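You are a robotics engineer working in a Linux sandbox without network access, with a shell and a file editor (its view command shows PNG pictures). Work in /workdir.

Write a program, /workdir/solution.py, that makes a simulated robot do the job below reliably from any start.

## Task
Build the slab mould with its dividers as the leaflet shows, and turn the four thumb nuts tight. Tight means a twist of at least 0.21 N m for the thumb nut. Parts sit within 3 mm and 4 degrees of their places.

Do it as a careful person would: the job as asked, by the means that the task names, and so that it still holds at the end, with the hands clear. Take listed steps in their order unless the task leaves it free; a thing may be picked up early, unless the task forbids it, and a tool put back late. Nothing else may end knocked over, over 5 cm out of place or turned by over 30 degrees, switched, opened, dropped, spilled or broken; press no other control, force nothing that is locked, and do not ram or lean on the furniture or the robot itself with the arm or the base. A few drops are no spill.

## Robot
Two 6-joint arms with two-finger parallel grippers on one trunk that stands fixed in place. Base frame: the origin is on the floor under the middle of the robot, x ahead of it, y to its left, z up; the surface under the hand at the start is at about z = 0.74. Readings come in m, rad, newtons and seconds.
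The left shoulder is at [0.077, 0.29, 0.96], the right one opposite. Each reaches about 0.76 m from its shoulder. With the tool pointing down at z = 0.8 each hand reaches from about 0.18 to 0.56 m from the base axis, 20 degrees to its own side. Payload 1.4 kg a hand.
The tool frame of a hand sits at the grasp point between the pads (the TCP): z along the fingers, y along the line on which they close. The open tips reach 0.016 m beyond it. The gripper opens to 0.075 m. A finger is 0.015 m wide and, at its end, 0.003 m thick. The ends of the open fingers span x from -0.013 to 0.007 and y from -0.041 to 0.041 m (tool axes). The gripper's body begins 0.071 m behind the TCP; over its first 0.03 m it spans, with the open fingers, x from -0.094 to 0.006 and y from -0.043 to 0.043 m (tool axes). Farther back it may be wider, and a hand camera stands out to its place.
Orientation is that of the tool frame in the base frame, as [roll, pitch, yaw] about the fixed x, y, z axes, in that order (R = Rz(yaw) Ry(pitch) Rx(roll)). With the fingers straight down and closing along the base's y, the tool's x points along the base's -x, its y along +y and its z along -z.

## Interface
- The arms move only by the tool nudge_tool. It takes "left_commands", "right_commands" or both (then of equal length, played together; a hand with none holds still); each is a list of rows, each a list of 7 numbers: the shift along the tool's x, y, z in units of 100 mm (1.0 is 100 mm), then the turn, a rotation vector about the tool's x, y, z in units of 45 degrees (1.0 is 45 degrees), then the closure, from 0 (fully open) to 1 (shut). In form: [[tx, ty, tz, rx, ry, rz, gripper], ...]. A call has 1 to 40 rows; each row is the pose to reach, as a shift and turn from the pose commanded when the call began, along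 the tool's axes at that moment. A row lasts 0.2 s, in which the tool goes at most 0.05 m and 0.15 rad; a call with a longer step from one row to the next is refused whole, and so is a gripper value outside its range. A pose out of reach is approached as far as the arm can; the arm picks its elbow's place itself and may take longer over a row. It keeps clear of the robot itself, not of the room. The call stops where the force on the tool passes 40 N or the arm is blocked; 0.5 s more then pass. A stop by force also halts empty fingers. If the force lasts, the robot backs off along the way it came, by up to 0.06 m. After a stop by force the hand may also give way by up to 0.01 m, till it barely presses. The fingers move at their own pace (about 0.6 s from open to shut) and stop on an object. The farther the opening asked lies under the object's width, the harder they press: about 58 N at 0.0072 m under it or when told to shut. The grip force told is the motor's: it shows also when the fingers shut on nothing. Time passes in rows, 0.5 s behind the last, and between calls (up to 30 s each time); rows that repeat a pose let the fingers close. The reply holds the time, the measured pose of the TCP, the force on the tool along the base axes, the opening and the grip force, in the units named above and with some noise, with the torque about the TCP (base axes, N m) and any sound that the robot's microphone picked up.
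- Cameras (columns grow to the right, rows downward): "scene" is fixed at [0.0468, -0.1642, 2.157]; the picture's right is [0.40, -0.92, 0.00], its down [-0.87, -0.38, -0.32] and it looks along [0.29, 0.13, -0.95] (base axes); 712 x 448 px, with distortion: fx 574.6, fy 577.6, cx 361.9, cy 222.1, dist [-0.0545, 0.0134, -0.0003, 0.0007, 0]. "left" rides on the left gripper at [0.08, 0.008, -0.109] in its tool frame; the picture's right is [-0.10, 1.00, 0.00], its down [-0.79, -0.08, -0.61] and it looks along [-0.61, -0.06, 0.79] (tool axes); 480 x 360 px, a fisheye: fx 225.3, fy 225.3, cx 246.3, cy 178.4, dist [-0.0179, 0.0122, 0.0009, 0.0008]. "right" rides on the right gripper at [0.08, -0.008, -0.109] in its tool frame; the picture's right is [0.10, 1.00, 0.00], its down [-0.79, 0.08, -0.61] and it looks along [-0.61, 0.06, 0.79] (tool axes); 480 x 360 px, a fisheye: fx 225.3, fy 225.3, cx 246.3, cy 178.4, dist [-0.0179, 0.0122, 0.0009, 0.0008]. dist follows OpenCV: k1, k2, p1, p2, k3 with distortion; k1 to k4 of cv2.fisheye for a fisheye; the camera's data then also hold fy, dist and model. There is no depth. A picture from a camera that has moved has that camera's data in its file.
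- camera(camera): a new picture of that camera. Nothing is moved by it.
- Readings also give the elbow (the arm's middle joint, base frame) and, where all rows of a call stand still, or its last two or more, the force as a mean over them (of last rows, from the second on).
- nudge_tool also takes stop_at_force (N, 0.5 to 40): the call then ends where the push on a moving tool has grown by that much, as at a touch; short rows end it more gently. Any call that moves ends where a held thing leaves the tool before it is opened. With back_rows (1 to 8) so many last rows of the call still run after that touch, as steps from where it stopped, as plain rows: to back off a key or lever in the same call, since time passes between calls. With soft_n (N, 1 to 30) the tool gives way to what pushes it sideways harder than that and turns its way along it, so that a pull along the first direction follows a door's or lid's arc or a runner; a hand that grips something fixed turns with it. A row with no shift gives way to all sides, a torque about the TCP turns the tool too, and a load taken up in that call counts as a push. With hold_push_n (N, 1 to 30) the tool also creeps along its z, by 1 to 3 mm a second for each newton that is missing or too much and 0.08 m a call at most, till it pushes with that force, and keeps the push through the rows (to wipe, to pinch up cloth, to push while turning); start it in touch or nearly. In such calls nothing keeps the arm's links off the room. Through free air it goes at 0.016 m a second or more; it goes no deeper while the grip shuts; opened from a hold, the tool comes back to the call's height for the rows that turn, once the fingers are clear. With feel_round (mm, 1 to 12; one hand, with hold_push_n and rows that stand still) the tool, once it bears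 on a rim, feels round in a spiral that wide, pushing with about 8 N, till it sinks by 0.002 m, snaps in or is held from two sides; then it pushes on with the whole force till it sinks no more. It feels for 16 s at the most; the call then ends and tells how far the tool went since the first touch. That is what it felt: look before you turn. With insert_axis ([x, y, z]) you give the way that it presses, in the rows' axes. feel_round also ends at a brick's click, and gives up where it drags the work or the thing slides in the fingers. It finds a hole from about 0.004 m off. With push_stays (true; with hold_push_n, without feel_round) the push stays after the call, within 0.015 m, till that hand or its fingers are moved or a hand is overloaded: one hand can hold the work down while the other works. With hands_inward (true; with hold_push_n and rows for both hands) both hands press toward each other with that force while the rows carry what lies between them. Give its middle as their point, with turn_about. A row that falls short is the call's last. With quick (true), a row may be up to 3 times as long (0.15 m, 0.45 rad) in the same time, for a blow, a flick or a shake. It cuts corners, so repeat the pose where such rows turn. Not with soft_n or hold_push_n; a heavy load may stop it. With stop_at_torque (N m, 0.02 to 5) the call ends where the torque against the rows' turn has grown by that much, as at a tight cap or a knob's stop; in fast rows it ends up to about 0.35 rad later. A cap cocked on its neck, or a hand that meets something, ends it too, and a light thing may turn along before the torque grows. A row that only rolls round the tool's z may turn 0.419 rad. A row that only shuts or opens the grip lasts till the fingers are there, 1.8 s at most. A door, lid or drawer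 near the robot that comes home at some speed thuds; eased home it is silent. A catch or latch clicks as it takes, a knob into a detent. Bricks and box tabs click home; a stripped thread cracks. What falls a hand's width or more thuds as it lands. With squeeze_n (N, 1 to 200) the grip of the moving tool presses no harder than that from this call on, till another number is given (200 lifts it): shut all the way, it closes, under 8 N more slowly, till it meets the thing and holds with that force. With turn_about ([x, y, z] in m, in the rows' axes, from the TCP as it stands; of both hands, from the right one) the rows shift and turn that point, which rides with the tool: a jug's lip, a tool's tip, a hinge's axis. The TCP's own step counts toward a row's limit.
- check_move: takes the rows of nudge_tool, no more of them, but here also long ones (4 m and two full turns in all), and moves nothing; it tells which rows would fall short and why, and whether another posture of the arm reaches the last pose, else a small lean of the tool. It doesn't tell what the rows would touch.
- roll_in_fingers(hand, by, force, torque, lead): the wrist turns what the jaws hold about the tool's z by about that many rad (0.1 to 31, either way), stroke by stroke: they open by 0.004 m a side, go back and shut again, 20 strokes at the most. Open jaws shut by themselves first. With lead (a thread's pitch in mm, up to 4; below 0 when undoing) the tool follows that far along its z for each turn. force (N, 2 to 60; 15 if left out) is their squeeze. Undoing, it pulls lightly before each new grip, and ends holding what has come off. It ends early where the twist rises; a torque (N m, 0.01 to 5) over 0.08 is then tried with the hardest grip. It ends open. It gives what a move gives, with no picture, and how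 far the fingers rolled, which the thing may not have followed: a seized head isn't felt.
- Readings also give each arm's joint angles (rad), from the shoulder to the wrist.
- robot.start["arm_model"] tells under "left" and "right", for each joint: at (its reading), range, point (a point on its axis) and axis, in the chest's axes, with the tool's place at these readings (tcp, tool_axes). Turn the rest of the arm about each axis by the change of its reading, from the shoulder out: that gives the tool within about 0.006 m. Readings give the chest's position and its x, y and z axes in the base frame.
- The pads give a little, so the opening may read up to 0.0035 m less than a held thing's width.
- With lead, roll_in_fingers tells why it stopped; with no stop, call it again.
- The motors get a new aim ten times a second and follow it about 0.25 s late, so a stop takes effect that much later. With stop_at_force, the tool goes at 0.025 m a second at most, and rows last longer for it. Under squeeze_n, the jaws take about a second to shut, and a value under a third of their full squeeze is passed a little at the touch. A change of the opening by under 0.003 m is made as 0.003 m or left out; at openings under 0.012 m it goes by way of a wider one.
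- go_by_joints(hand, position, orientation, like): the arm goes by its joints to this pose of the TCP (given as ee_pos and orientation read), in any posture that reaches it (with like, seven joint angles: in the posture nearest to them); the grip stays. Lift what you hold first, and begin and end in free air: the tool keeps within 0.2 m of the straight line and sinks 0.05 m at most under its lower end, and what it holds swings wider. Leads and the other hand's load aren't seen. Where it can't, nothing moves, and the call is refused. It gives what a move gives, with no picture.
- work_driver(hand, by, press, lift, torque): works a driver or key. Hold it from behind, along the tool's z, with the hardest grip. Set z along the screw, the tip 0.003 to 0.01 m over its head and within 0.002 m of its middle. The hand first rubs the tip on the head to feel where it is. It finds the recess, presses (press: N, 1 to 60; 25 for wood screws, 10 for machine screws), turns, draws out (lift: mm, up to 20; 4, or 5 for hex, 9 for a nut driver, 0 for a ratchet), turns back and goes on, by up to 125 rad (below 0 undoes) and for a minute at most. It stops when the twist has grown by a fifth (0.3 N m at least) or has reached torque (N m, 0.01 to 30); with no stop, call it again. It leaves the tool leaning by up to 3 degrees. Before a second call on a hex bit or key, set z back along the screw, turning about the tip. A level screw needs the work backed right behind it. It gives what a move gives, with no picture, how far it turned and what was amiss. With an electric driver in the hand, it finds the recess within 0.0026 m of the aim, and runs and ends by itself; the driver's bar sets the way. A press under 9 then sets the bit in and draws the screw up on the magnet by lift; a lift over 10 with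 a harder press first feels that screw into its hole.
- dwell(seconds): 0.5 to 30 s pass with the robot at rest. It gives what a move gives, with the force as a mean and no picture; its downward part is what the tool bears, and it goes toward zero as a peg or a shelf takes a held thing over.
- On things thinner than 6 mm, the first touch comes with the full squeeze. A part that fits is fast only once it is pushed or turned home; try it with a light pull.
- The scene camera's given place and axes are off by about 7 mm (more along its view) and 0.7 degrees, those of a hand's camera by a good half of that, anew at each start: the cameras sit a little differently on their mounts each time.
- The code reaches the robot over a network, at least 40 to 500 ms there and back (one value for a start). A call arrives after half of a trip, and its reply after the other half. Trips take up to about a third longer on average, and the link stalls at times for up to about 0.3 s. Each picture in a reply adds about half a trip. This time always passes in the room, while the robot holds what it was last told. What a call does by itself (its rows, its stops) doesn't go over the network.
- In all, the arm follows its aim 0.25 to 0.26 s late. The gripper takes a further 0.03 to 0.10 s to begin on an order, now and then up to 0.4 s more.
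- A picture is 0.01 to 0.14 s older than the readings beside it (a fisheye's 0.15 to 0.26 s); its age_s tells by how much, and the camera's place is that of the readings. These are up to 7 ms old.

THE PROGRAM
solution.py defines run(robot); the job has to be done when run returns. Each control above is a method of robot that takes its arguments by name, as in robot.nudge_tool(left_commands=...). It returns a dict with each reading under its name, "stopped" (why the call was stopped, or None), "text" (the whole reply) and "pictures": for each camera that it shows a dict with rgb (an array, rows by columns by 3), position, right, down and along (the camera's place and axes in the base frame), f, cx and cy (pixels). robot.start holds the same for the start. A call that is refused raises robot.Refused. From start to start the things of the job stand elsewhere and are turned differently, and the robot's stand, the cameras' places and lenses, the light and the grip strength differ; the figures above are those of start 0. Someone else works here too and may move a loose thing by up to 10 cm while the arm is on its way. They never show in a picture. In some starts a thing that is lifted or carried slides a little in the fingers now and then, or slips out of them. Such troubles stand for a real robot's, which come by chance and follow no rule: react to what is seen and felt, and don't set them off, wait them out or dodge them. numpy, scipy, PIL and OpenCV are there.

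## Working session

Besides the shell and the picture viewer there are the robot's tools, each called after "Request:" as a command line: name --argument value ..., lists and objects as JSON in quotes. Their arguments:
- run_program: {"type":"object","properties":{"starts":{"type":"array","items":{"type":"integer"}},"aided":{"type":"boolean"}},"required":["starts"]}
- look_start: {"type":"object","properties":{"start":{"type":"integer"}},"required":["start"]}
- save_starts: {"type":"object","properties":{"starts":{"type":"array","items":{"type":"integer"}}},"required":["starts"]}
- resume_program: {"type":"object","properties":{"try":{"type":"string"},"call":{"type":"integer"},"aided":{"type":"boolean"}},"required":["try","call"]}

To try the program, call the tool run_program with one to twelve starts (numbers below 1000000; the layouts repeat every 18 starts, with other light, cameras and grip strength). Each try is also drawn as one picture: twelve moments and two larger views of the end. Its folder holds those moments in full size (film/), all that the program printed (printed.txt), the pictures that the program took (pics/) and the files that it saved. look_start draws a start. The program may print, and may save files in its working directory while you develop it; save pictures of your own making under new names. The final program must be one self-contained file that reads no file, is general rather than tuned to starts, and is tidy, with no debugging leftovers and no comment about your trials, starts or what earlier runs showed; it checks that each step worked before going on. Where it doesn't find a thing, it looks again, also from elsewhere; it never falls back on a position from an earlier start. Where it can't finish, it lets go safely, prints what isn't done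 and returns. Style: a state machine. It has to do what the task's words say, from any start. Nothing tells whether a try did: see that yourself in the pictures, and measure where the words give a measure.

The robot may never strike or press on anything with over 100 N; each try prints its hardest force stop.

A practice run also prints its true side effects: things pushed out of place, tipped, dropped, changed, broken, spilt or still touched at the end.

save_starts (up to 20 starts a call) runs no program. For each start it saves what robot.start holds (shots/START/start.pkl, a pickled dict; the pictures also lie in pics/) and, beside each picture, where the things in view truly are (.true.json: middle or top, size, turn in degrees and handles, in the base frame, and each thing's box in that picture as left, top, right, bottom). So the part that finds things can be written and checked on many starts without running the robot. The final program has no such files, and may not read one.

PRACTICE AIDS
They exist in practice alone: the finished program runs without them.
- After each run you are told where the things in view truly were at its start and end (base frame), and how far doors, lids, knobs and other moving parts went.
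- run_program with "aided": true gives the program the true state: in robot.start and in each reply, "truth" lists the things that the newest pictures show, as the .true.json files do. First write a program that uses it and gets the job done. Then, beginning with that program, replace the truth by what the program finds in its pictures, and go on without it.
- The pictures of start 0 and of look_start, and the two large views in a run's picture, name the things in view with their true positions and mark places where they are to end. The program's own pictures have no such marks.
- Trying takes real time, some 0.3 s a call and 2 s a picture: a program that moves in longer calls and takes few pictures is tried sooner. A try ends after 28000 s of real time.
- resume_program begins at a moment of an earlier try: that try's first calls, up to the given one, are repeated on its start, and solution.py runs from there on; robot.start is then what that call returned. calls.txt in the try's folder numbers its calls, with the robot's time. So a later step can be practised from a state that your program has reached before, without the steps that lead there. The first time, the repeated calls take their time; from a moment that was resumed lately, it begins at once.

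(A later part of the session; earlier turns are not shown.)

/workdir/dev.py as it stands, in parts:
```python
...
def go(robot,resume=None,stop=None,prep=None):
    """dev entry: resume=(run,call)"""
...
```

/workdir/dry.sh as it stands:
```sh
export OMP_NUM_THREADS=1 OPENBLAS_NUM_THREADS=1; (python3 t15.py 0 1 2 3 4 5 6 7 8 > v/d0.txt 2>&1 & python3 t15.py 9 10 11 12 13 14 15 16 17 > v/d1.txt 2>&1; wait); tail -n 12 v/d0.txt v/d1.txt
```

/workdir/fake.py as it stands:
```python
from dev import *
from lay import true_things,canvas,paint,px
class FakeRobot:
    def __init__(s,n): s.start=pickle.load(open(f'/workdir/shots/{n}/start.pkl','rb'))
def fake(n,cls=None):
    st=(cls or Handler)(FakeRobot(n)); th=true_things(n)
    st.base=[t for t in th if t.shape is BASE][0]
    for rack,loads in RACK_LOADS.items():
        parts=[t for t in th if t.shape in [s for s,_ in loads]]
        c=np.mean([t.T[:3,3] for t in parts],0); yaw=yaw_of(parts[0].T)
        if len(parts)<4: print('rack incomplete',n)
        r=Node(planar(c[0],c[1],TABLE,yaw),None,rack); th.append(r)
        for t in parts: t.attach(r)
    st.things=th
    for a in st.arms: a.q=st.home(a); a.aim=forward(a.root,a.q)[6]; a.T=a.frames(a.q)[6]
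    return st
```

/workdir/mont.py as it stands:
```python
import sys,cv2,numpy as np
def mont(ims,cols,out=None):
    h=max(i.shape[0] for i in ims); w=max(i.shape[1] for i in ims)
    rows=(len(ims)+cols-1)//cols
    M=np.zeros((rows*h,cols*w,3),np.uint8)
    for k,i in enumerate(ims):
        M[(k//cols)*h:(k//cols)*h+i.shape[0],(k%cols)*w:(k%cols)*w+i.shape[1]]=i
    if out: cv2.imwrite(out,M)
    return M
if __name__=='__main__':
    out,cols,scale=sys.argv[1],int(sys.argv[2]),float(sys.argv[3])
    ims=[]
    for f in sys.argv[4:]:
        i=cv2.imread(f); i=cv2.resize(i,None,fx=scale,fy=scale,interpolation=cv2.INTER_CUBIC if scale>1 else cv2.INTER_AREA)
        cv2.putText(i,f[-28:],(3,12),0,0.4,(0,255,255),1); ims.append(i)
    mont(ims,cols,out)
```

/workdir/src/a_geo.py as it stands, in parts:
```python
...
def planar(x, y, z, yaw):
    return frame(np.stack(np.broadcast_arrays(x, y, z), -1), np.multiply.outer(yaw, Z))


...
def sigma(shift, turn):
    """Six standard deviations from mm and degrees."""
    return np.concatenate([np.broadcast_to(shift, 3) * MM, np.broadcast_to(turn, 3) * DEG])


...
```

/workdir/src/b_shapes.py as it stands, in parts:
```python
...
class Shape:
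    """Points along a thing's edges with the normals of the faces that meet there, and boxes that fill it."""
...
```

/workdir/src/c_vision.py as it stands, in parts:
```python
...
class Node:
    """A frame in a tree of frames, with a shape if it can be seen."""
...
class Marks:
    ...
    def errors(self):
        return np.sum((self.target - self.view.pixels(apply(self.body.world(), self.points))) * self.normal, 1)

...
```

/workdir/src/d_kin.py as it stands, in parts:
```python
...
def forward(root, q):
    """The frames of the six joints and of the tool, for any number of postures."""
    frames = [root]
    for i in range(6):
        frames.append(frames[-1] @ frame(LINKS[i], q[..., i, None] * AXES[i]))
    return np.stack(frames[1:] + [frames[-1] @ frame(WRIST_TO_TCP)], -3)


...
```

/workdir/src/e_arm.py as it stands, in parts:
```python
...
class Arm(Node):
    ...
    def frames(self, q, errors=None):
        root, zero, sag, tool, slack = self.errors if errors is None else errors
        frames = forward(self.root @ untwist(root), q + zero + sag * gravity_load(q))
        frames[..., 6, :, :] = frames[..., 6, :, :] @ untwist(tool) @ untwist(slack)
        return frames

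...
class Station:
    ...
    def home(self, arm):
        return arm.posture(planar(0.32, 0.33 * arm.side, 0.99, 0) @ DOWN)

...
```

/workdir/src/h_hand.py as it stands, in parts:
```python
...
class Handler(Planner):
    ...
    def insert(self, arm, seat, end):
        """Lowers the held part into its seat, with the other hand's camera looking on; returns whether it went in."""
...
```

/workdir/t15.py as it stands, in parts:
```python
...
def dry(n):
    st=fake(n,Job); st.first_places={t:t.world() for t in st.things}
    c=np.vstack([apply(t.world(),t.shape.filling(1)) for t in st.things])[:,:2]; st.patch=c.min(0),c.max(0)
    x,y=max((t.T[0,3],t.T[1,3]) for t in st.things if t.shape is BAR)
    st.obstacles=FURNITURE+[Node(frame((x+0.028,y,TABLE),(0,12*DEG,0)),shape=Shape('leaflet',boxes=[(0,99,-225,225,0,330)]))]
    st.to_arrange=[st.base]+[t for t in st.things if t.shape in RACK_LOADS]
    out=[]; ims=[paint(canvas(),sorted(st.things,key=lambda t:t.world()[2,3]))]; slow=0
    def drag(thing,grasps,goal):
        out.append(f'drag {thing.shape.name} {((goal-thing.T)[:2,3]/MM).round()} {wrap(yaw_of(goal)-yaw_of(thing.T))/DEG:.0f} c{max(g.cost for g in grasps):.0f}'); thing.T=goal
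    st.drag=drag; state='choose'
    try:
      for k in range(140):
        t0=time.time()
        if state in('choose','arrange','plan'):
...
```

```bash
cd /workdir && cat > solution.py <<'E'
import sys
sys.path.insert(0,'/workdir')
from dev import *
def run(robot):
    go(robot)
E
python - <<'E'
s=open('t15.py').read()
s=s.replace("    st.to_arrange=[st.base]","""    ox,oy=np.round(st.base.T[:2,3]/0.05)*0.05-[0.45,0]
    for cx,cy,a,b,h in ((326,-465,72,44,28),(454,-467,100,72,28),(558,-469,45,20,70)):
        st.obstacles.append(Node(planar(cx*MM+ox,cy*MM+oy,TABLE,0),shape=Shape('clutter',boxes=[(-a/2-5,a/2+5,-b/2-5,b/2+5,0,h)])))
    rng=np.random.default_rng(n+int(os.environ.get('SEED',0)))
    for a in st.arms:
        a.errors[1]=rng.normal(0,1.7*DEG,6); a.errors[0]=rng.normal(0,sigma(2,0.3)); a.q=st.home(a); a.aim=forward(a.root,a.q)[6]; a.T=a.frames(a.q)[6]
    st.to_arrange=[st.base]""",1)
open('t15.py','w').write(s)
E
time bash dry.sh
```

```text
==> v/d0.txt <==
0 [3s] plan drag base [-45.  -0.] 0 c0 | stage end w 1.3 | hook r -14 p20 @[ 0.564 -0.004] | hook r -20 p30 @[0.59  0.007] | 245/0 | 245/0 | 235/0 | (no more thumb nut)
1 [2s] plan stage thumb 0.8 | stage thumb 0.7 | drag base [-125.   20.] 0 c1 | drag rack [-8.  0.] 16 c0 | stage end w 7.2 | hook r -26 p35 @[ 0.632 -0.087] | hook r -38 p45 @[ 0.66  -0.077] | 245/0 | 240/0 | 240/0 | (no more thumb nut)
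2 [2s] plan stage thumb 0.5 | drag base [-80.  -0.] 0 c0 | long  4.2 | hook l 14 p25 @[0.595 0.073] | hook l -26 p50 @[ 0.626 -0.001] | 245/0 | 245/0 | 235/0 | (no more thumb nut)
3 [2s] plan stage thumb 0.4 | stage thumb 0.7 | drag base [-115.   20.] 1 c1 | end w 3.5 lean16 | stage end w 6.9 lean32 | hook r -14 p25 @[ 0.604 -0.12 ] | hook r -26 p35 @[ 0.63  -0.089] | 245/0 | 240/0 | 240/0 | (no more thumb nut)
4 [2s] plan stage thumb 0.7 | stage thumb 0.3 | stage thumb 1.0 | drag base [-85.  30.] 1 c0 | stage end w 12.9 | hook r 14 p25 @[ 0.647 -0.35 ] | hook r -38 p50 @[ 0.66  -0.027] | 240/0 | 240/0 | 240/0 | (no more thumb nut)
5 [2s] plan stage thumb 0.6 | stage thumb 0.5 | drag base [-105.  -30.] -6 c1 | drag rack [-24. -10.] -16 c1 | stage end w 8.0 lean40 | hook l 26 p35 @[0.64  0.052] | clamp 3.6 | hook l 32 p45 @[0.67  0.083] | clamp 3.8 | 245/0 | 240/0 | 125/16 | (no more thumb nut)
6 [5s] plan stage thumb 0.4 | stage thumb 0.4 | drag base [-55.  -0.] -1 c0 | hook r -8 p20 @[ 0.569 -0.069] | hook l -20 p45 @[ 0.59  -0.043] | 245/0 | 240/0 | 240/0 | (no more thumb nut)
7 [2s] plan stage thumb 0.7 | stage thumb 0.6 | drag base [-80. -30.] 1 c0 | end w 4.0 lean16 | hook l 14 p25 @[0.604 0.066] | hook l 26 p35 @[0.63  0.039] | 245/0 | 240/0 | 230/8 | (no more thumb nut)
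8 [2s] plan stage thumb 0.9 | stage thumb 0.4 | drag base [-110.   30.] -3 c1 | drag rack [0. 0.] 16 c0 | end w 7.0 | stage end w 12.1 lean24 | hook r -26 p35 @[ 0.638 -0.105] | hook r -32 p45 @[ 0.67  -0.083] | clamp 3.8 | 240/0 | 240/0 | 235/0 | (no more thumb nut)

==> v/d1.txt <==
9 [2s] plan stage thumb 0.6 | stage thumb 0.7 | stage thumb 0.8 | drag base [-110.   10.] 6 c0 | drag rack [-8.  0.] -4 c0 | end w 4.7 lean8 | hook l -20 p50 @[ 0.592 -0.043] | hook r -26 p40 @[ 0.63  -0.039] | 245/0 | 240/0 | 240/0 | (no more thumb nut)
10 [2s] plan stage thumb 0.5 | stage thumb 0.7 | drag base [-80.  10.] 0 c0 | stage end w 3.3 | hook l -20 p50 @[ 0.6   -0.046] | hook r -26 p35 @[ 0.63  -0.039] | 240/0 | 235/0 | 245/0 | (no more thumb nut)
11 [4s] plan drag base [-30. -30.] 1 c0 | hook l 14 p20 @[0.578 0.108] | 245/0 | 240/0 | 245/0 | (no more thumb nut)
12 [2s] plan stage thumb 0.6 | stage thumb 0.6 | stage thumb 0.9 | drag base [-110.   40.] 0 c1 | stage end w 6.8 lean24 | hook r -20 p25 @[ 0.601 -0.098] | hook r -26 p35 @[ 0.63  -0.089] | 245/0 | 240/0 | 240/0 | (no more thumb nut)
13 [2s] plan drag base [-40.  -0.] -1 c0 | clamp 4.4 | hook r -20 p30 @[0.59  0.007] | 240/0 | 245/0 | 235/0 | (no more thumb nut)
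14 [2s] plan stage thumb 0.8 | stage thumb 1.1 | drag base [-80.  10.] 0 c0 | drag rack [0. 0.] 8 c0 | end w 5.3 lean16 | hook l -20 p50 @[ 0.594 -0.046] | hook r -26 p35 @[ 0.63  -0.039] | 240/0 | 240/0 | 240/0 | (no more thumb nut)
15 [2s] plan stage thumb 1.1 | drag base [-85.  20.] 0 c1 | stage thumb 0.5 | stage thumb 0.4 | drag rack [-24.   0.] 12 c0 | end w 5.2 lean24 | stage end w 7.3 lean32 | hook r -26 p35 @[ 0.621 -0.108] | hook r -32 p45 @[ 0.67  -0.083] | clamp 3.8 | 245/0 | 240/0 | 235/8 | (no more thumb nut)
16 [2s] plan stage thumb 0.4 | stage thumb 0.7 | drag base [-110.  -40.] 0 c1 | drag rack [-8.  0.] 8 c0 | stage end w 5.4 lean24 | hook r -20 p25 @[ 0.601 -0.109] | hook r -32 p35 @[ 0.62  -0.083] | 245/0 | 240/0 | 240/0 | (no more thumb nut)
17 [2s] plan stage thumb 0.6 | stage thumb 1.3 | drag base [-115.   -0.] -1 c1 | drag rack [0. 0.] 12 c0 | stage end w 7.4 lean32 | hook r -26 p35 @[ 0.632 -0.039] | hook r -38 p40 @[ 0.649 -0.088] | 245/0 | 240/0 | 230/8 | (no more thumb nut)
real	2m22.971s
user	4m37.355s
sys	0m1.805s
```

Request:
run_program --starts '[2,5,14,16]' --aided true

```text
start 2: the program ran to its end; ended at 1769 s after 824 calls; force stops 0; side effects: none; picture: runs/017_start2/film.png
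truly, at the start (base frame, m): slab mould base middle [0.495, 0.0, 0.784], turned -90.0 degrees; grooved end wall middle [0.548, 0.25, 0.762], turned -90.0 degrees; side wall middle [0.523, -0.257, 0.768], turned -122.0 degrees; long divider middle [0.599, -0.304, 0.768], turned -122.0 degrees; clamp bar middle [0.621, 0.078, 0.746], turned 93.0 degrees; grooved end wall middle [0.683, 0.295, 0.762], turned 12.0 degrees; side wall middle [0.561, -0.281, 0.768], turned -122.0 degrees; long divider middle [0.637, -0.328, 0.768], turned -122.0 degrees; clamp bar middle [0.674, -0.013, 0.746], turned -91.0 degrees; short divider middle [0.38, 0.317, 0.768], turned -5.0 degrees; short divider middle [0.376, 0.277, 0.768], turned -5.0 degrees; short divider middle [0.373, 0.237, 0.768], turned -5.0 degrees; short divider middle [0.37, 0.197, 0.768], turned -5.0 degrees; thumb nut middle [0.493, 0.228, 0.748], turned 18.0 degrees; thumb nut middle [0.425, -0.29, 0.748], turned -26.0 degrees; thumb nut middle [0.355, -0.095, 0.748], turned 40.0 degrees
truly, at the end (base frame, m): slab mould base middle [0.417, -0.01, 0.784], turned -91.0 degrees; grooved end wall middle [0.419, 0.099, 0.778], turned -1.0 degrees; side wall middle [0.343, -0.009, 0.778], turned -91.0 degrees; long divider middle [0.393, -0.01, 0.778], turned -91.0 degrees; clamp bar middle [0.343, -0.01, 0.807], turned 89.0 degrees; grooved end wall middle [0.415, -0.12, 0.778], turned 179.0 degrees; side wall middle [0.491, -0.013, 0.778], turned -91.0 degrees; long divider middle [0.441, -0.011, 0.778], turned -91.0 degrees; clamp bar middle [0.491, -0.012, 0.807], turned -91.0 degrees; short divider middle [0.418, 0.049, 0.778], turned -1.0 degrees; short divider middle [0.416, -0.071, 0.778], turned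 -1.0 degrees; short divider middle [0.418, 0.01, 0.778], turned -1.0 degrees; short divider middle [0.417, -0.03, 0.778], turned -1.0 degrees; thumb nut middle [0.493, 0.1, 0.821], turned -30.0 degrees; thumb nut middle [0.489, -0.124, 0.821], turned -116.0 degrees; thumb nut middle [0.341, -0.121, 0.821], turned -30.0 degrees
The mould is built and its four thumb nuts are tight.

start 5: the program ran to its end; ended at 1459 s after 898 calls; force stops 0; side effects: none; picture: runs/017_start5/film.png
truly, at the start (base frame, m): slab mould base middle [0.543, 0.105, 0.784], turned -84.0 degrees; grooved end wall middle [0.599, 0.352, 0.762], turned -106.0 degrees; side wall middle [0.506, -0.181, 0.768], turned -92.0 degrees; long divider middle [0.596, -0.183, 0.768], turned -92.0 degrees; clamp bar middle [0.689, 0.061, 0.746], turned -93.0 degrees; grooved end wall middle [0.716, 0.345, 0.762], turned -89.0 degrees; side wall middle [0.551, -0.182, 0.768], turned -92.0 degrees; long divider middle [0.641, -0.185, 0.768], turned -92.0 degrees; clamp bar middle [0.728, 0.1, 0.746], turned -90.0 degrees; short divider middle [0.45, 0.411, 0.768], turned 14.0 degrees; short divider middle [0.459, 0.372, 0.768], turned 14.0 degrees; short divider middle [0.469, 0.333, 0.768], turned 14.0 degrees; short divider middle [0.479, 0.294, 0.768], turned 14.0 degrees; thumb nut middle [0.374, 0.117, 0.748], turned 157.0 degrees; thumb nut middle [0.398, -0.132, 0.748], turned 53.0 degrees; thumb nut middle [0.384, -0.074, 0.748], turned -57.0 degrees
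truly, at the end (base frame, m): slab mould base middle [0.442, 0.078, 0.784], turned -89.0 degrees; grooved end wall middle [0.44, 0.188, 0.778], turned 1.0 degrees; side wall middle [0.516, 0.079, 0.778], turned -89.0 degrees; long divider middle [0.418, 0.079, 0.778], turned -89.0 degrees; clamp bar middle [0.368, 0.076, 0.807], turned -89.0 degrees; grooved end wall middle [0.444, -0.032, 0.778], turned -179.0 degrees; side wall middle [0.368, 0.076, 0.778], turned -89.0 degrees; long divider middle [0.466, 0.08, 0.778], turned -89.0 degrees; clamp bar middle [0.516, 0.079, 0.807], turned -89.0 degrees; short divider middle [0.442, 0.059, 0.779], turned 1.0 degrees; short divider middle [0.442, 0.099, 0.778], turned 1.0 degrees; short divider middle [0.443, 0.019, 0.778], turned 1.0 degrees; short divider middle [0.441, 0.139, 0.778], turned 1.0 degrees; thumb nut middle [0.366, 0.189, 0.821], turned 26.0 degrees; thumb nut middle [0.398, -0.132, 0.748], turned 53.0 degrees; thumb nut middle [0.37, -0.035, 0.825], turned 102.0 degrees
screw: the thumb nut is not between the fingers
find: the thumb nut is not in sight
find: the thumb nut is not in sight
find: the thumb nut is not in sight
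plan: no hand can take the thumb nut
find: the thumb nut is not in sight
find: the thumb nut is not in sight
find: the thumb nut is not in sight
plan: no hand can take the thumb nut
find: the thumb nut is not in sight
find: the thumb nut is not in sight
plan: no hand can take the thumb nut
find: the thumb nut is not in sight
Not done: 3 x thumb nut not fitted, 3 x thumb nut not tight

start 14: the program ran to its end; ended at 1607 s after 882 calls; force stops 0; side effects: none; picture: runs/017_start14/film.png
truly, at the start (base frame, m): slab mould base middle [0.495, -0.05, 0.784], turned -90.0 degrees; grooved end wall middle [0.554, 0.188, 0.762], turned -88.0 degrees; side wall middle [0.493, -0.356, 0.768], turned -70.0 degrees; long divider middle [0.577, -0.325, 0.768], turned -70.0 degrees; clamp bar middle [0.632, -0.052, 0.746], turned -89.0 degrees; grooved end wall middle [0.625, 0.205, 0.762], turned -93.0 degrees; side wall middle [0.535, -0.34, 0.768], turned -70.0 degrees; long divider middle [0.619, -0.309, 0.768], turned -70.0 degrees; clamp bar middle [0.678, -0.05, 0.746], turned -90.0 degrees; short divider middle [0.409, 0.256, 0.768], turned -2.0 degrees; short divider middle [0.407, 0.216, 0.768], turned -2.0 degrees; short divider middle [0.406, 0.176, 0.768], turned -2.0 degrees; short divider middle [0.404, 0.136, 0.768], turned -2.0 degrees; thumb nut middle [0.352, -0.005, 0.748], turned 8.0 degrees; thumb nut middle [0.424, -0.356, 0.748], turned -90.0 degrees; thumb nut middle [0.355, 0.082, 0.748], turned -147.0 degrees
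truly, at the end (base frame, m): slab mould base middle [0.399, -0.042, 0.784], turned -90.0 degrees; grooved end wall middle [0.4, 0.068, 0.778], turned 0.0 degrees; side wall middle [0.326, -0.041, 0.778], turned 90.0 degrees; long divider middle [0.424, -0.042, 0.778], turned 90.0 degrees; clamp bar middle [0.326, -0.042, 0.807], turned -90.0 degrees; grooved end wall middle [0.399, -0.152, 0.778], turned 180.0 degrees; side wall middle [0.474, -0.044, 0.778], turned 90.0 degrees; long divider middle [0.376, -0.041, 0.778], turned -90.0 degrees; clamp bar middle [0.474, -0.042, 0.807], turned -90.0 degrees; short divider middle [0.4, 0.018, 0.778], turned -1.0 degrees; short divider middle [0.399, -0.101, 0.778], turned 0.0 degrees; short divider middle [0.4, -0.062, 0.778], turned -1.0 degrees; short divider middle [0.401, -0.022, 0.778], turned -1.0 degrees; thumb nut middle [0.326, 0.07, 0.821], turned -64.0 degrees; thumb nut middle [0.474, 0.069, 0.821], turned -146.0 degrees; thumb nut middle [0.325, -0.154, 0.821], turned 141.0 degrees
The mould is built and its four thumb nuts are tight.

start 16: the program ran to its end; ended at 306 s after 185 calls; force stops 0; side effects: none; picture: runs/017_start16/film.png
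truly, at the start (base frame, m): slab mould base middle [0.508, -0.114, 0.784], turned -90.0 degrees; grooved end wall middle [0.541, 0.129, 0.762], turned -105.0 degrees; side wall middle [0.49, -0.405, 0.768], turned -78.0 degrees; long divider middle [0.578, -0.386, 0.768], turned -78.0 degrees; clamp bar middle [0.639, -0.115, 0.746], turned -89.0 degrees; grooved end wall middle [0.641, 0.153, 0.762], turned -101.0 degrees; side wall middle [0.534, -0.396, 0.768], turned -78.0 degrees; long divider middle [0.622, -0.377, 0.768], turned -78.0 degrees; clamp bar middle [0.678, -0.1, 0.746], turned -90.0 degrees; short divider middle [0.387, 0.192, 0.768], turned 4.0 degrees; short divider middle [0.389, 0.153, 0.768], turned 4.0 degrees; short divider middle [0.392, 0.113, 0.768], turned 4.0 degrees; short divider middle [0.394, 0.073, 0.768], turned 4.0 degrees; thumb nut middle [0.371, -0.193, 0.748], turned 92.0 degrees; thumb nut middle [0.336, -0.322, 0.748], turned 73.0 degrees; thumb nut middle [0.36, -0.267, 0.748], turned 8.0 degrees
truly, at the end (base frame, m): slab mould base middle [0.398, -0.156, 0.784], turned -90.0 degrees; grooved end wall middle [0.398, -0.046, 0.778], turned 0.0 degrees; side wall middle [0.548, -0.105, 0.762], turned 85.0 degrees; long divider middle [0.579, -0.374, 0.768], turned -61.0 degrees; clamp bar middle [0.639, -0.115, 0.746], turned -89.0 degrees; grooved end wall middle [0.399, -0.265, 0.778], turned -180.0 degrees; side wall middle [0.539, -0.394, 0.768], turned -61.0 degrees; long divider middle [0.62, -0.354, 0.768], turned -61.0 degrees; clamp bar middle [0.678, -0.1, 0.746], turned -90.0 degrees; short divider middle [0.387, 0.192, 0.768], turned 4.0 degrees; short divider middle [0.389, 0.153, 0.768], turned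 4.0 degrees; short divider middle [0.392, 0.113, 0.768], turned 4.0 degrees; short divider middle [0.394, 0.073, 0.768], turned 4.0 degrees; thumb nut middle [0.359, -0.373, 0.748], turned 140.0 degrees; thumb nut middle [0.336, -0.322, 0.748], turned 73.0 degrees; thumb nut middle [0.387, -0.327, 0.748], turned 92.0 degrees
pick: the end wall is not where it was
fit: a move was cut short: out of reach
fit: a move was cut short: out of reach
fit: a move was cut short: out of reach
fit: a move was cut short: out of reach
fit: a move was cut short: out of reach
fit: a move was cut short: out of reach
fit: a move was cut short: out of reach
fit: a move was cut short: out of reach
fit: a move was cut short: out of reach
fit: a move was cut short: out of reach
fit: a move was cut short: out of reach
fit: a move was cut short: out of reach
fit: a move was cut short: out of reach
Not done: 2 x side wall not fitted, 2 x long divider not fitted, 4 x short divider not fitted, 2 x clamp bar not fitted, 4 x thumb nut not fitted, 4 x thumb nut not tight
```

```bash
cd /workdir; cat lg.sh; grep -v -e candidate -e 'miss' runs/017_start16/log.txt | cut -c1-330 | sed -n '/side wall/,$p' | tail -n +1 | grep -n -e grasp -e TROUBLE -e '==' -e nudge | head -40
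```

```text
# usage: lg.sh RUN [tail]   compact log
grep -v "candidate\|  locate\|  base \|fingers\|viewpoint\|  miss \|] fit \|== choose\|== arrange\|  in hand" /workdir/runs/$1/log.txt | cut -c1-${3:-230} | tail -n ${2:-40}
1:[139] grasp side wall [ 0.496 -0.419  0.746] right cost 0.4 along -1 tilt 10 lean 0 to [ 0.321 -0.158  0.756] True
12:[147] == carry t 233.7
13:[147] == fit t 233.7
14:[148] nudge_tool t: 239.9 | left_ee_pos: [0.4671, -0.1523, 0.9875] | left_orientation: [2.089, 0.646, 0.307] | left_wrist_force: [0.6, 0.0, 0.1] | left_ft_torque: [0.01, 0.03, -0.01] | left_gripper_width: 0.0 | left_gripper_force: 38.4 | left_joint angles: [0.688, 0.651, 0.0, 1.349, 0.18, 0 ... m; short by 0.009 m and 0.052 rad)
15:[148] TROUBLE fit a move was cut short: out of reach 
16:[148] == recover t 239.9
17:[149] == choose t 240.9
18:[149] == carry t 240.9
19:[149] == fit t 240.9
20:[150] nudge_tool t: 243.2 | left_ee_pos: [0.4718, -0.1522, 0.9874] | left_orientation: [2.091, 0.639, 0.316] | left_wrist_force: [-0.9, 1.1, -0.4] | left_ft_torque: [0.01, -0.02, -0.01] | left_gripper_width: 0.0 | left_gripper_force: 38.4 | left_joint angles: [0.684, 0.661, 0.0, 1.333, 0.18 ... m; short by 0.017 m and 0.017 rad)
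21:[150] TROUBLE fit a move was cut short: out of reach 
22:[150] == recover t 243.2
23:[151] == choose t 244.1
24:[151] == carry t 244.1
25:[151] == fit t 244.1
26:[152] nudge_tool t: 246.2 | left_ee_pos: [0.4762, -0.1531, 0.9889] | left_orientation: [2.088, 0.632, 0.323] | left_wrist_force: [-1.4, 1.1, 0.7] | left_ft_torque: [0.0, -0.03, -0.02] | left_gripper_width: 0.0 | left_gripper_force: 37.9 | left_joint angles: [0.684, 0.672, 0.0, 1.311, 0.192, ... arm; short by 0.012 m and 0.0 rad)
27:[152] TROUBLE fit a move was cut short: out of reach 
28:[152] == recover t 246.2
29:[153] == choose t 247.0
30:[153] == carry t 247.0
31:[153] == fit t 247.0
32:[154] nudge_tool t: 249.1 | left_ee_pos: [0.4798, -0.1536, 0.9904] | left_orientation: [2.087, 0.625, 0.328] | left_wrist_force: [-1.4, 1.3, -0.3] | left_ft_torque: [-0.01, -0.01, -0.02] | left_gripper_width: 0.0 | left_gripper_force: 38.2 | left_joint angles: [0.682, 0.679, 0.0, 1.293, 0.1 ... arm; short by 0.007 m and 0.0 rad)
33:[154] TROUBLE fit a move was cut short: out of reach 
34:[154] == recover t 249.1
35:[155] == choose t 249.8
36:[155] == carry t 249.8
37:[155] == fit t 249.8
38:[156] nudge_tool t: 252.1 | left_ee_pos: [0.4841, -0.155, 0.9925] | left_orientation: [2.084, 0.623, 0.33] | left_wrist_force: [-1.4, 1.0, -0.7] | left_ft_torque: [-0.01, -0.01, -0.01] | left_gripper_width: 0.0 | left_gripper_force: 38.3 | left_joint angles: [0.681, 0.695, 0.0, 1.262, 0.213 ... m; short by 0.018 m and 0.017 rad)
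39:[156] TROUBLE fit a move was cut short: out of reach 
40:[156] == recover t 252.1
41:[157] == choose t 253.1
42:[157] == carry t 253.1
43:[157] == fit t 253.1
44:[158] nudge_tool t: 255.4 | left_ee_pos: [0.4871, -0.1555, 0.9926] | left_orientation: [2.082, 0.618, 0.33] | left_wrist_force: [-1.3, 1.5, 0.4] | left_ft_torque: [0.0, 0.03, -0.01] | left_gripper_width: 0.0 | left_gripper_force: 38.5 | left_joint angles: [0.677, 0.703, 0.0, 1.25, 0.215, 0. ... arm; short by 0.011 m and 0.0 rad)
45:[158] TROUBLE fit a move was cut short: out of reach 
46:[158] == recover t 255.4
47:[159] == choose t 256.2
48:[159] == carry t 256.2
49:[159] == fit t 256.2
50:[160] nudge_tool t: 258.5 | left_ee_pos: [0.4907, -0.1561, 0.9935] | left_orientation: [2.079, 0.611, 0.333] | left_wrist_force: [-0.6, 1.0, -0.1] | left_ft_torque: [0.0, -0.02, -0.02] | left_gripper_width: 0.0 | left_gripper_force: 38.6 | left_joint angles: [0.677, 0.712, 0.0, 1.232, 0.218 ... arm; short by 0.009 m and 0.0 rad)
```

```bash
cd /workdir && grep -v -e candidate runs/017_start5/log.txt | cut -c1-260 | awk '/grasp thumb nut/{n++} n>=4' | head -120
```

```text
[518] grasp thumb nut [0.381 0.254 0.739] left cost 0.3 along 0 tilt 10 lean 0 to [0.365 0.189 0.813] True
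[520] fit 2.9 base:0.74/96 short:0.73/33 short:0.56/16 short:0.77/53
[522] fit 1.7 short:0.68/25 short:0.00/5 end w:0.62/81
[523]     miss [1.1 1.2 0.1] [1.2 1.3 0.2] [ -0.   2.   9. -13.  -8.  -4.]
[524]     miss [0.6 0.4 0.3] [0.6 0.4 0.4] [  0.   2.  12. -16. -11.  -4.]
[525] gripped [26.4]
[527] fit 2.8 short:0.78/45 short:0.79/58 short:0.65/23 short:0.69/61 end w:0.58/110 thumb:0.92/11
[527] == carry t 733.3
[527] == fit t 733.3
[529] fit 1.8 long :0.75/51 short:0.74/39 short:0.48/31 end w:0.49/53 thumb:0.92/11 thumb:0.50/9
[529]     miss [ 0.5  1.3 11.2] [ 0.6  1.5 11.4] [  2.  -4.   8.  -7. -12.   2.]
[530]     miss [0.  0.3 1.4] [0.1 0.3 1.4] [  1.  -3.  12. -14. -12.  -0.]
[532] fit 1.1 long :0.80/44 short:0.77/26 short:0.37/30 end w:0.53/53 thumb:0.67/11 thumb:0.33/7
[532]   poor [('short divider', 1.0)]
[532] fit 1.1 long :0.80/44 short:0.77/26 end w:0.53/53 thumb:0.67/11 thumb:0.33/7
[532]     miss [-0.5 -0.   7.1] [0.6 0.  7.1] [  2.  -5.   9. -11. -14.  -0.]
[533]     miss [0.5 0.3 0.1] [0.5 0.3 0.2] [  1.  -1.   5.  -6. -13.  -3.]
[534] threaded -0.4 [-0.5 -0.7 -0.4 -0.2  0.1 -0. ] [-0.3 -2.2 -0.4] [-0.5, -1.9, 2.3]
[537] == check t 745.3
[539] fit 4.8 side :0.75/10 short:0.74/19 short:0.61/49 end w:0.66/85 thumb:0.25/8
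[539] checked thumb nut True [-0.1 -0.3  6.1  0.1 -0.   0. ]
[539] == choose t 745.3
[539] == screw t 745.3
[542] fit 1.9 long :0.78/55 short:0.00/16 short:0.66/97
[542]   poor [('short divider', 1.0)]
[542] fit 1.9 long :0.78/55 short:0.66/97
[544] fit 1.0 long :0.71/62 short:0.00/16 short:0.69/97
[544]   poor [('short divider', 1.0)]
[544] fit 1.0 long :0.71/62 short:0.69/97
[545]     miss [-0.2  0.7  0.1] [0.3 0.8 0.2] [ -5.   0.   4.  -7. -11.  -5.]
[547] stroke 0.67 None 0.02 [ 4. -4.  4. -2. -6.  8.]
[551] stroke 1.33 None 0.03 [ 1. -2.  5. -9.  5.  3.]
[555] stroke 2.0 None 0.04 [ 3. -2.  5. -8.  0.  5.]
[559] stroke 2.67 None 0.08 [ 2. -6.  7. -7.  3. 12.]
[563] stroke 3.33 None 0.04 [-1. -3.  5. -9.  2. -1.]
[567] stroke 4.0 None 0.0 [ 1. -0.  2. -6.  4. -1.]
[571] stroke 4.67 None 0.07 [  3.  -4.   9. -12.   1.  10.]
[575] stroke 5.33 None 0.02 [  1.  -6.  13. -18.   4.   3.]
[579] stroke 6.0 None 0.03 [  3.  -3.  10. -16.   6.   7.]
[583] nudge_tool t: 845.4 | left_ee_pos: [0.3706, 0.1916, 0.8324] | left_orientation: [-3.138, -0.028, -1.786] | left_wrist_force: [1.2, 0.0, 1.8] | left_ft_torque: [0.0, 0.08, -0.14] | left_gripper_width: 0.0265 | left_gripper_force: 11.0 | left_joint angles:
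[583] stroke 6.07 cut -0.14 [0. 0. 0. 0. 0. 0.]
[588]   tighten 4.0 0.17 [-4.  3. -5.  5. -1. 45.] -174.8 [-0.9, -0.1, 1.4]
[589]   tighten 8.0 0.17 [-3.  2. -2.  3. -1. 39.] -179.2 [-0.6, 0.4, 0.1]
[590]   tighten 12.0 0.21 [-4.  1. -3.  4. -1. 43.] 177.0 [-1.5, 1.5, 0.6]
[591]   tighten 14.0 0.22 [-4.  3. -4.  5. -1. 49.] 175.4 [-1.8, 0.9, 0.2]
[592]   tighten 16.0 0.25 [-4. -2.  3. -3. -3. 52.] 173.6 [-2.0, -0.1, 1.2]
[593]   tighten 18.0 0.27 [-4. -1.  2. -2. -2. 51.] 171.5 [1.4, -0.3, 0.7]
[594]   tighten 20.0 0.34 [-4. -1.  1.  0. -0. 51.] 169.6 [-0.3, 0.9, 0.0]
[595]   tighten 22.0 0.31 [-4. -0.  0.  1. -1. 55.] 167.7 [0.6, 1.6, -0.4]
[596]   tighten 24.0 0.4 [-4. -0.  1.  0. -2. 58.] 166.0 [0.8, 0.5, -0.1]
[597]   tighten 26.0 0.39 [-4. -1.  3. -1. -2. 58.] 164.0 [0.4, 1.3, -0.1]
[598]   tighten 28.0 0.36 [-4. -0.  1.  0. -2. 58.] 162.0 [0.0, 1.2, 0.6]
[599]   tighten 30.0 0.42 [-4.  3. -3.  6. -2. 61.] 160.1 [2.9, 0.3, 4.3]
[600]   tighten 32.0 0.44 [-4.  2. -1.  4. -3. 63.] 158.2 [1.7, 1.6, -0.2]
[601]   tighten 34.0 0.53 [-6.  1.  0.  3. -4. 73.] 156.9 [0.6, -0.9, 1.5]
[604] == choose t 873.5
[604] == plan t 873.5
[604] == pick t 873.5
[604] grasp thumb nut [ 0.402 -0.188  0.74 ] right cost 0.4 along 1 tilt 10 lean 0 to [ 0.37  -0.035  0.813] True
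[606] fit 2.5 long :0.71/28 clamp:0.33/15
[606]   poor [('clamp bar', 1.0)]
[606] fit 2.8 
[608] fit 2.3 long :0.58/8 long :0.77/26 clamp:0.00/10
[609]     miss [-0.1 -0.5 -0.8] [0.2 0.5 1. ] [  6. -17.   8.  22.   1.  -4.]
[610] gripped [26.4]
[612] fit 1.8 short:0.67/8 clamp:0.21/29 thumb:0.50/8
[612]   poor [('clamp bar', 1.0)]
[612] fit 1.8 short:0.67/8 thumb:0.50/8
[612] == carry t 885.1
[612] == fit t 885.1
[615] fit 2.1 long :0.71/21 thumb:0.50/8
[615]     miss [ 6.8 -2.5  7.2] [7.3 2.8 7.4] [ 10. -14.  10.  10.  15.  -5.]
[616]     miss [ 1.   0.1 -0.5] [1.  0.1 0.6] [ 11. -21.  19.   4.  14.  -4.]
[618] fit 2.2 side :0.77/62 long :0.65/20 thumb:0.50/7 thumb:0.59/27
[618]     miss [0.  0.5 7.2] [0.1 0.6 7.3] [ 10. -28.  27.  -2.  13.  -2.]
[619]     miss [-1.1  0.9 -0.3] [1.2 1.  0.4] [  6. -24.  18.   7.  14.  -2.]
[620]     miss [-0.4 -0.1 -0.5] [0.5 0.1 0.6] [  6. -19.   8.  16.  14.   0.]
[621] threaded 2.4 [-0.1  0.8  2.4  0.3 -0.3  0.1] [-6.5  1.3  3.1] [-0.6, -0.2, -0.5]
[624] == check t 900.7
[626] fit 4.8 short:0.72/76 thumb:0.73/60 long :0.62/42 long :0.59/34 short:0.38/16 thumb:0.55/31
[626]   poor [('short divider', 0.67)]
[626] fit 4.8 short:0.72/76 thumb:0.73/60 long :0.60/42 long :0.59/34 thumb:0.55/31
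[626] checked thumb nut True [ 0.6  0.2  5.2 -0.1  0.1 -0. ]
[626] == choose t 900.7
[626] == screw t 900.7
[629] fit 2.5 side :0.00/6 side :0.08/6 long :0.62/37 short:0.48/25 short:0.38/24 short:0.00/8 end w:0.77/106 clamp:0.79/33
[629]   poor [('short divider', 1.0)]
[629] fit 2.5 side :0.00/6 side :0.17/6 long :0.62/37 short:0.48/25 short:0.00/8 end w:0.77/106 clamp:0.79/33
[631] fit 1.2 side :0.08/3 long :0.71/59 long :0.47/19 short:0.60/15 short:0.75/10 end w:0.74/98 clamp:0.78/36
[632]     miss [-1.5 -0.6  0.6] [1.5 0.7 0.7] [ -2. -10.  25. -22.  -6.  17.]
[633]     miss [-0.7  0.6 -1.1] [0.8 0.7 1.2] [ -4.  -8.  17. -15.  -2.  14.]
[635] nudge_tool t: 919.9 | left_ee_pos: [0.3668, -0.0304, 0.8314] | left_orientation: [-3.119, 0.042, 1.169] | left_wrist_force: [-2.3, 2.4, 0.4] | left_ft_torque: [0.03, 0.0, -0.07] | left_gripper_width: 0.0269 | left_gripper_force: 11.2 | left_joint angles:
[635] stroke 0.51 cut -0.07 [0. 0. 0. 0. 0. 0.]
[640]   tighten 4.0 -0.03 [ 0.  2. -4.  6.  3. 14.] 152.9 [-2.3, 2.3, 0.8]
[641]   tighten 8.0 -0.01 [  0.   7. -13.  14.   3.  12.] 148.8 [2.1, -1.2, 1.6]
[642]   tighten 12.0 -0.02 [-0.  3. -5.  7.  4.  9.] 144.7 [-0.7, 2.0, -0.1]
[643]   tighten 16.0 0.01 [-0. -4.  5. -1.  4.  9.] 140.6 [-0.1, 0.0, 0.3]
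[644]   tighten 20.0 -0.02 [-0.  2. -5.  8.  4.  9.] 136.6 [-1.1, 2.7, 0.8]
[645]   tighten 24.0 -0.03 [-0. -2.  2.  2.  5. 10.] 132.7 [-1.1, 2.1, -0.5]
[646]   tighten 28.0 0.01 [-0.  4. -6.  9.  6. 11.] 128.8 [2.2, -1.3, 0.6]
[647]   tighten 32.0 0.03 [ 0. -2.  3.  2.  5.  8.] 124.5 [-1.1, 1.7, -0.3]
[648]   tighten 36.0 0.06 [-1. -4.  7. -2.  5. 10.] 120.7 [-1.4, 1.5, 0.3]
[649]   tighten 40.0 0.02 [-0.  1. -1.  5.  5.  8.] 116.6 [0.7, -0.2, -0.1]
[650]   tighten 44.0 0.01 [-1.  1. -1.  5.  7.  7.] 112.6 [1.3, -2.3, 2.4]
[651]   tighten 48.0 0.01 [-2.  1. -1.  6.  8. 10.] 108.8 [2.5, -2.5, 2.2]
[652]   tighten 52.0 0.05 [-3.  2. -4.  8.  9.  9.] 104.8 [1.5, -1.9, 2.1]
[653]   tighten 56.0 0.02 [-0.  3. -7. 11.  6.  7.] 100.5 [1.9, -1.2, 2.6]
[654]   tighten 60.0 -0.03 [-1.  4. -7. 11.  5. 10.] 96.7 [-0.1, 0.0, -0.1]
[659] stroke 1.17 None 0.0 [ 5.  5. -8.  9. -9. 15.]
[663] stroke 1.82 None 0.08 [ 3.  5. -8. 11. -7. 13.]
[666] TROUBLE screw the thumb nut is not between the fingers 
[666] == recover t 975.9
[668] == choose t 978.6
[668] == find t 978.6
[668] viewpoint right 1.52 [0.07 1.05 0.96 1.44 1.01 1.3 ]
[670] fit 2.5 base:0.48/143 side :0.00/1 long :0.76/93 long :0.74/93 short:0.61/18 end w:0.71/58 clamp:0.78/144 thumb:0.36/28
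[670]   poor [('thumb nut', 0.98)]
[670] fit 2.5 base:0.48/143 side :0.00/1 long :0.76/93 long :0.74/93 short:0.61/18 end w:0.71/58 clamp:0.78/144
[670] viewpoint left 1.96 [-0.85  0.5   1.31  1.32  0.03 -1.63]
[672] fit 2.1 long :0.25/6 long :0.75/12 short:0.06/17 short:0.08/1 end w:0.73/98 thumb:0.74/27
```

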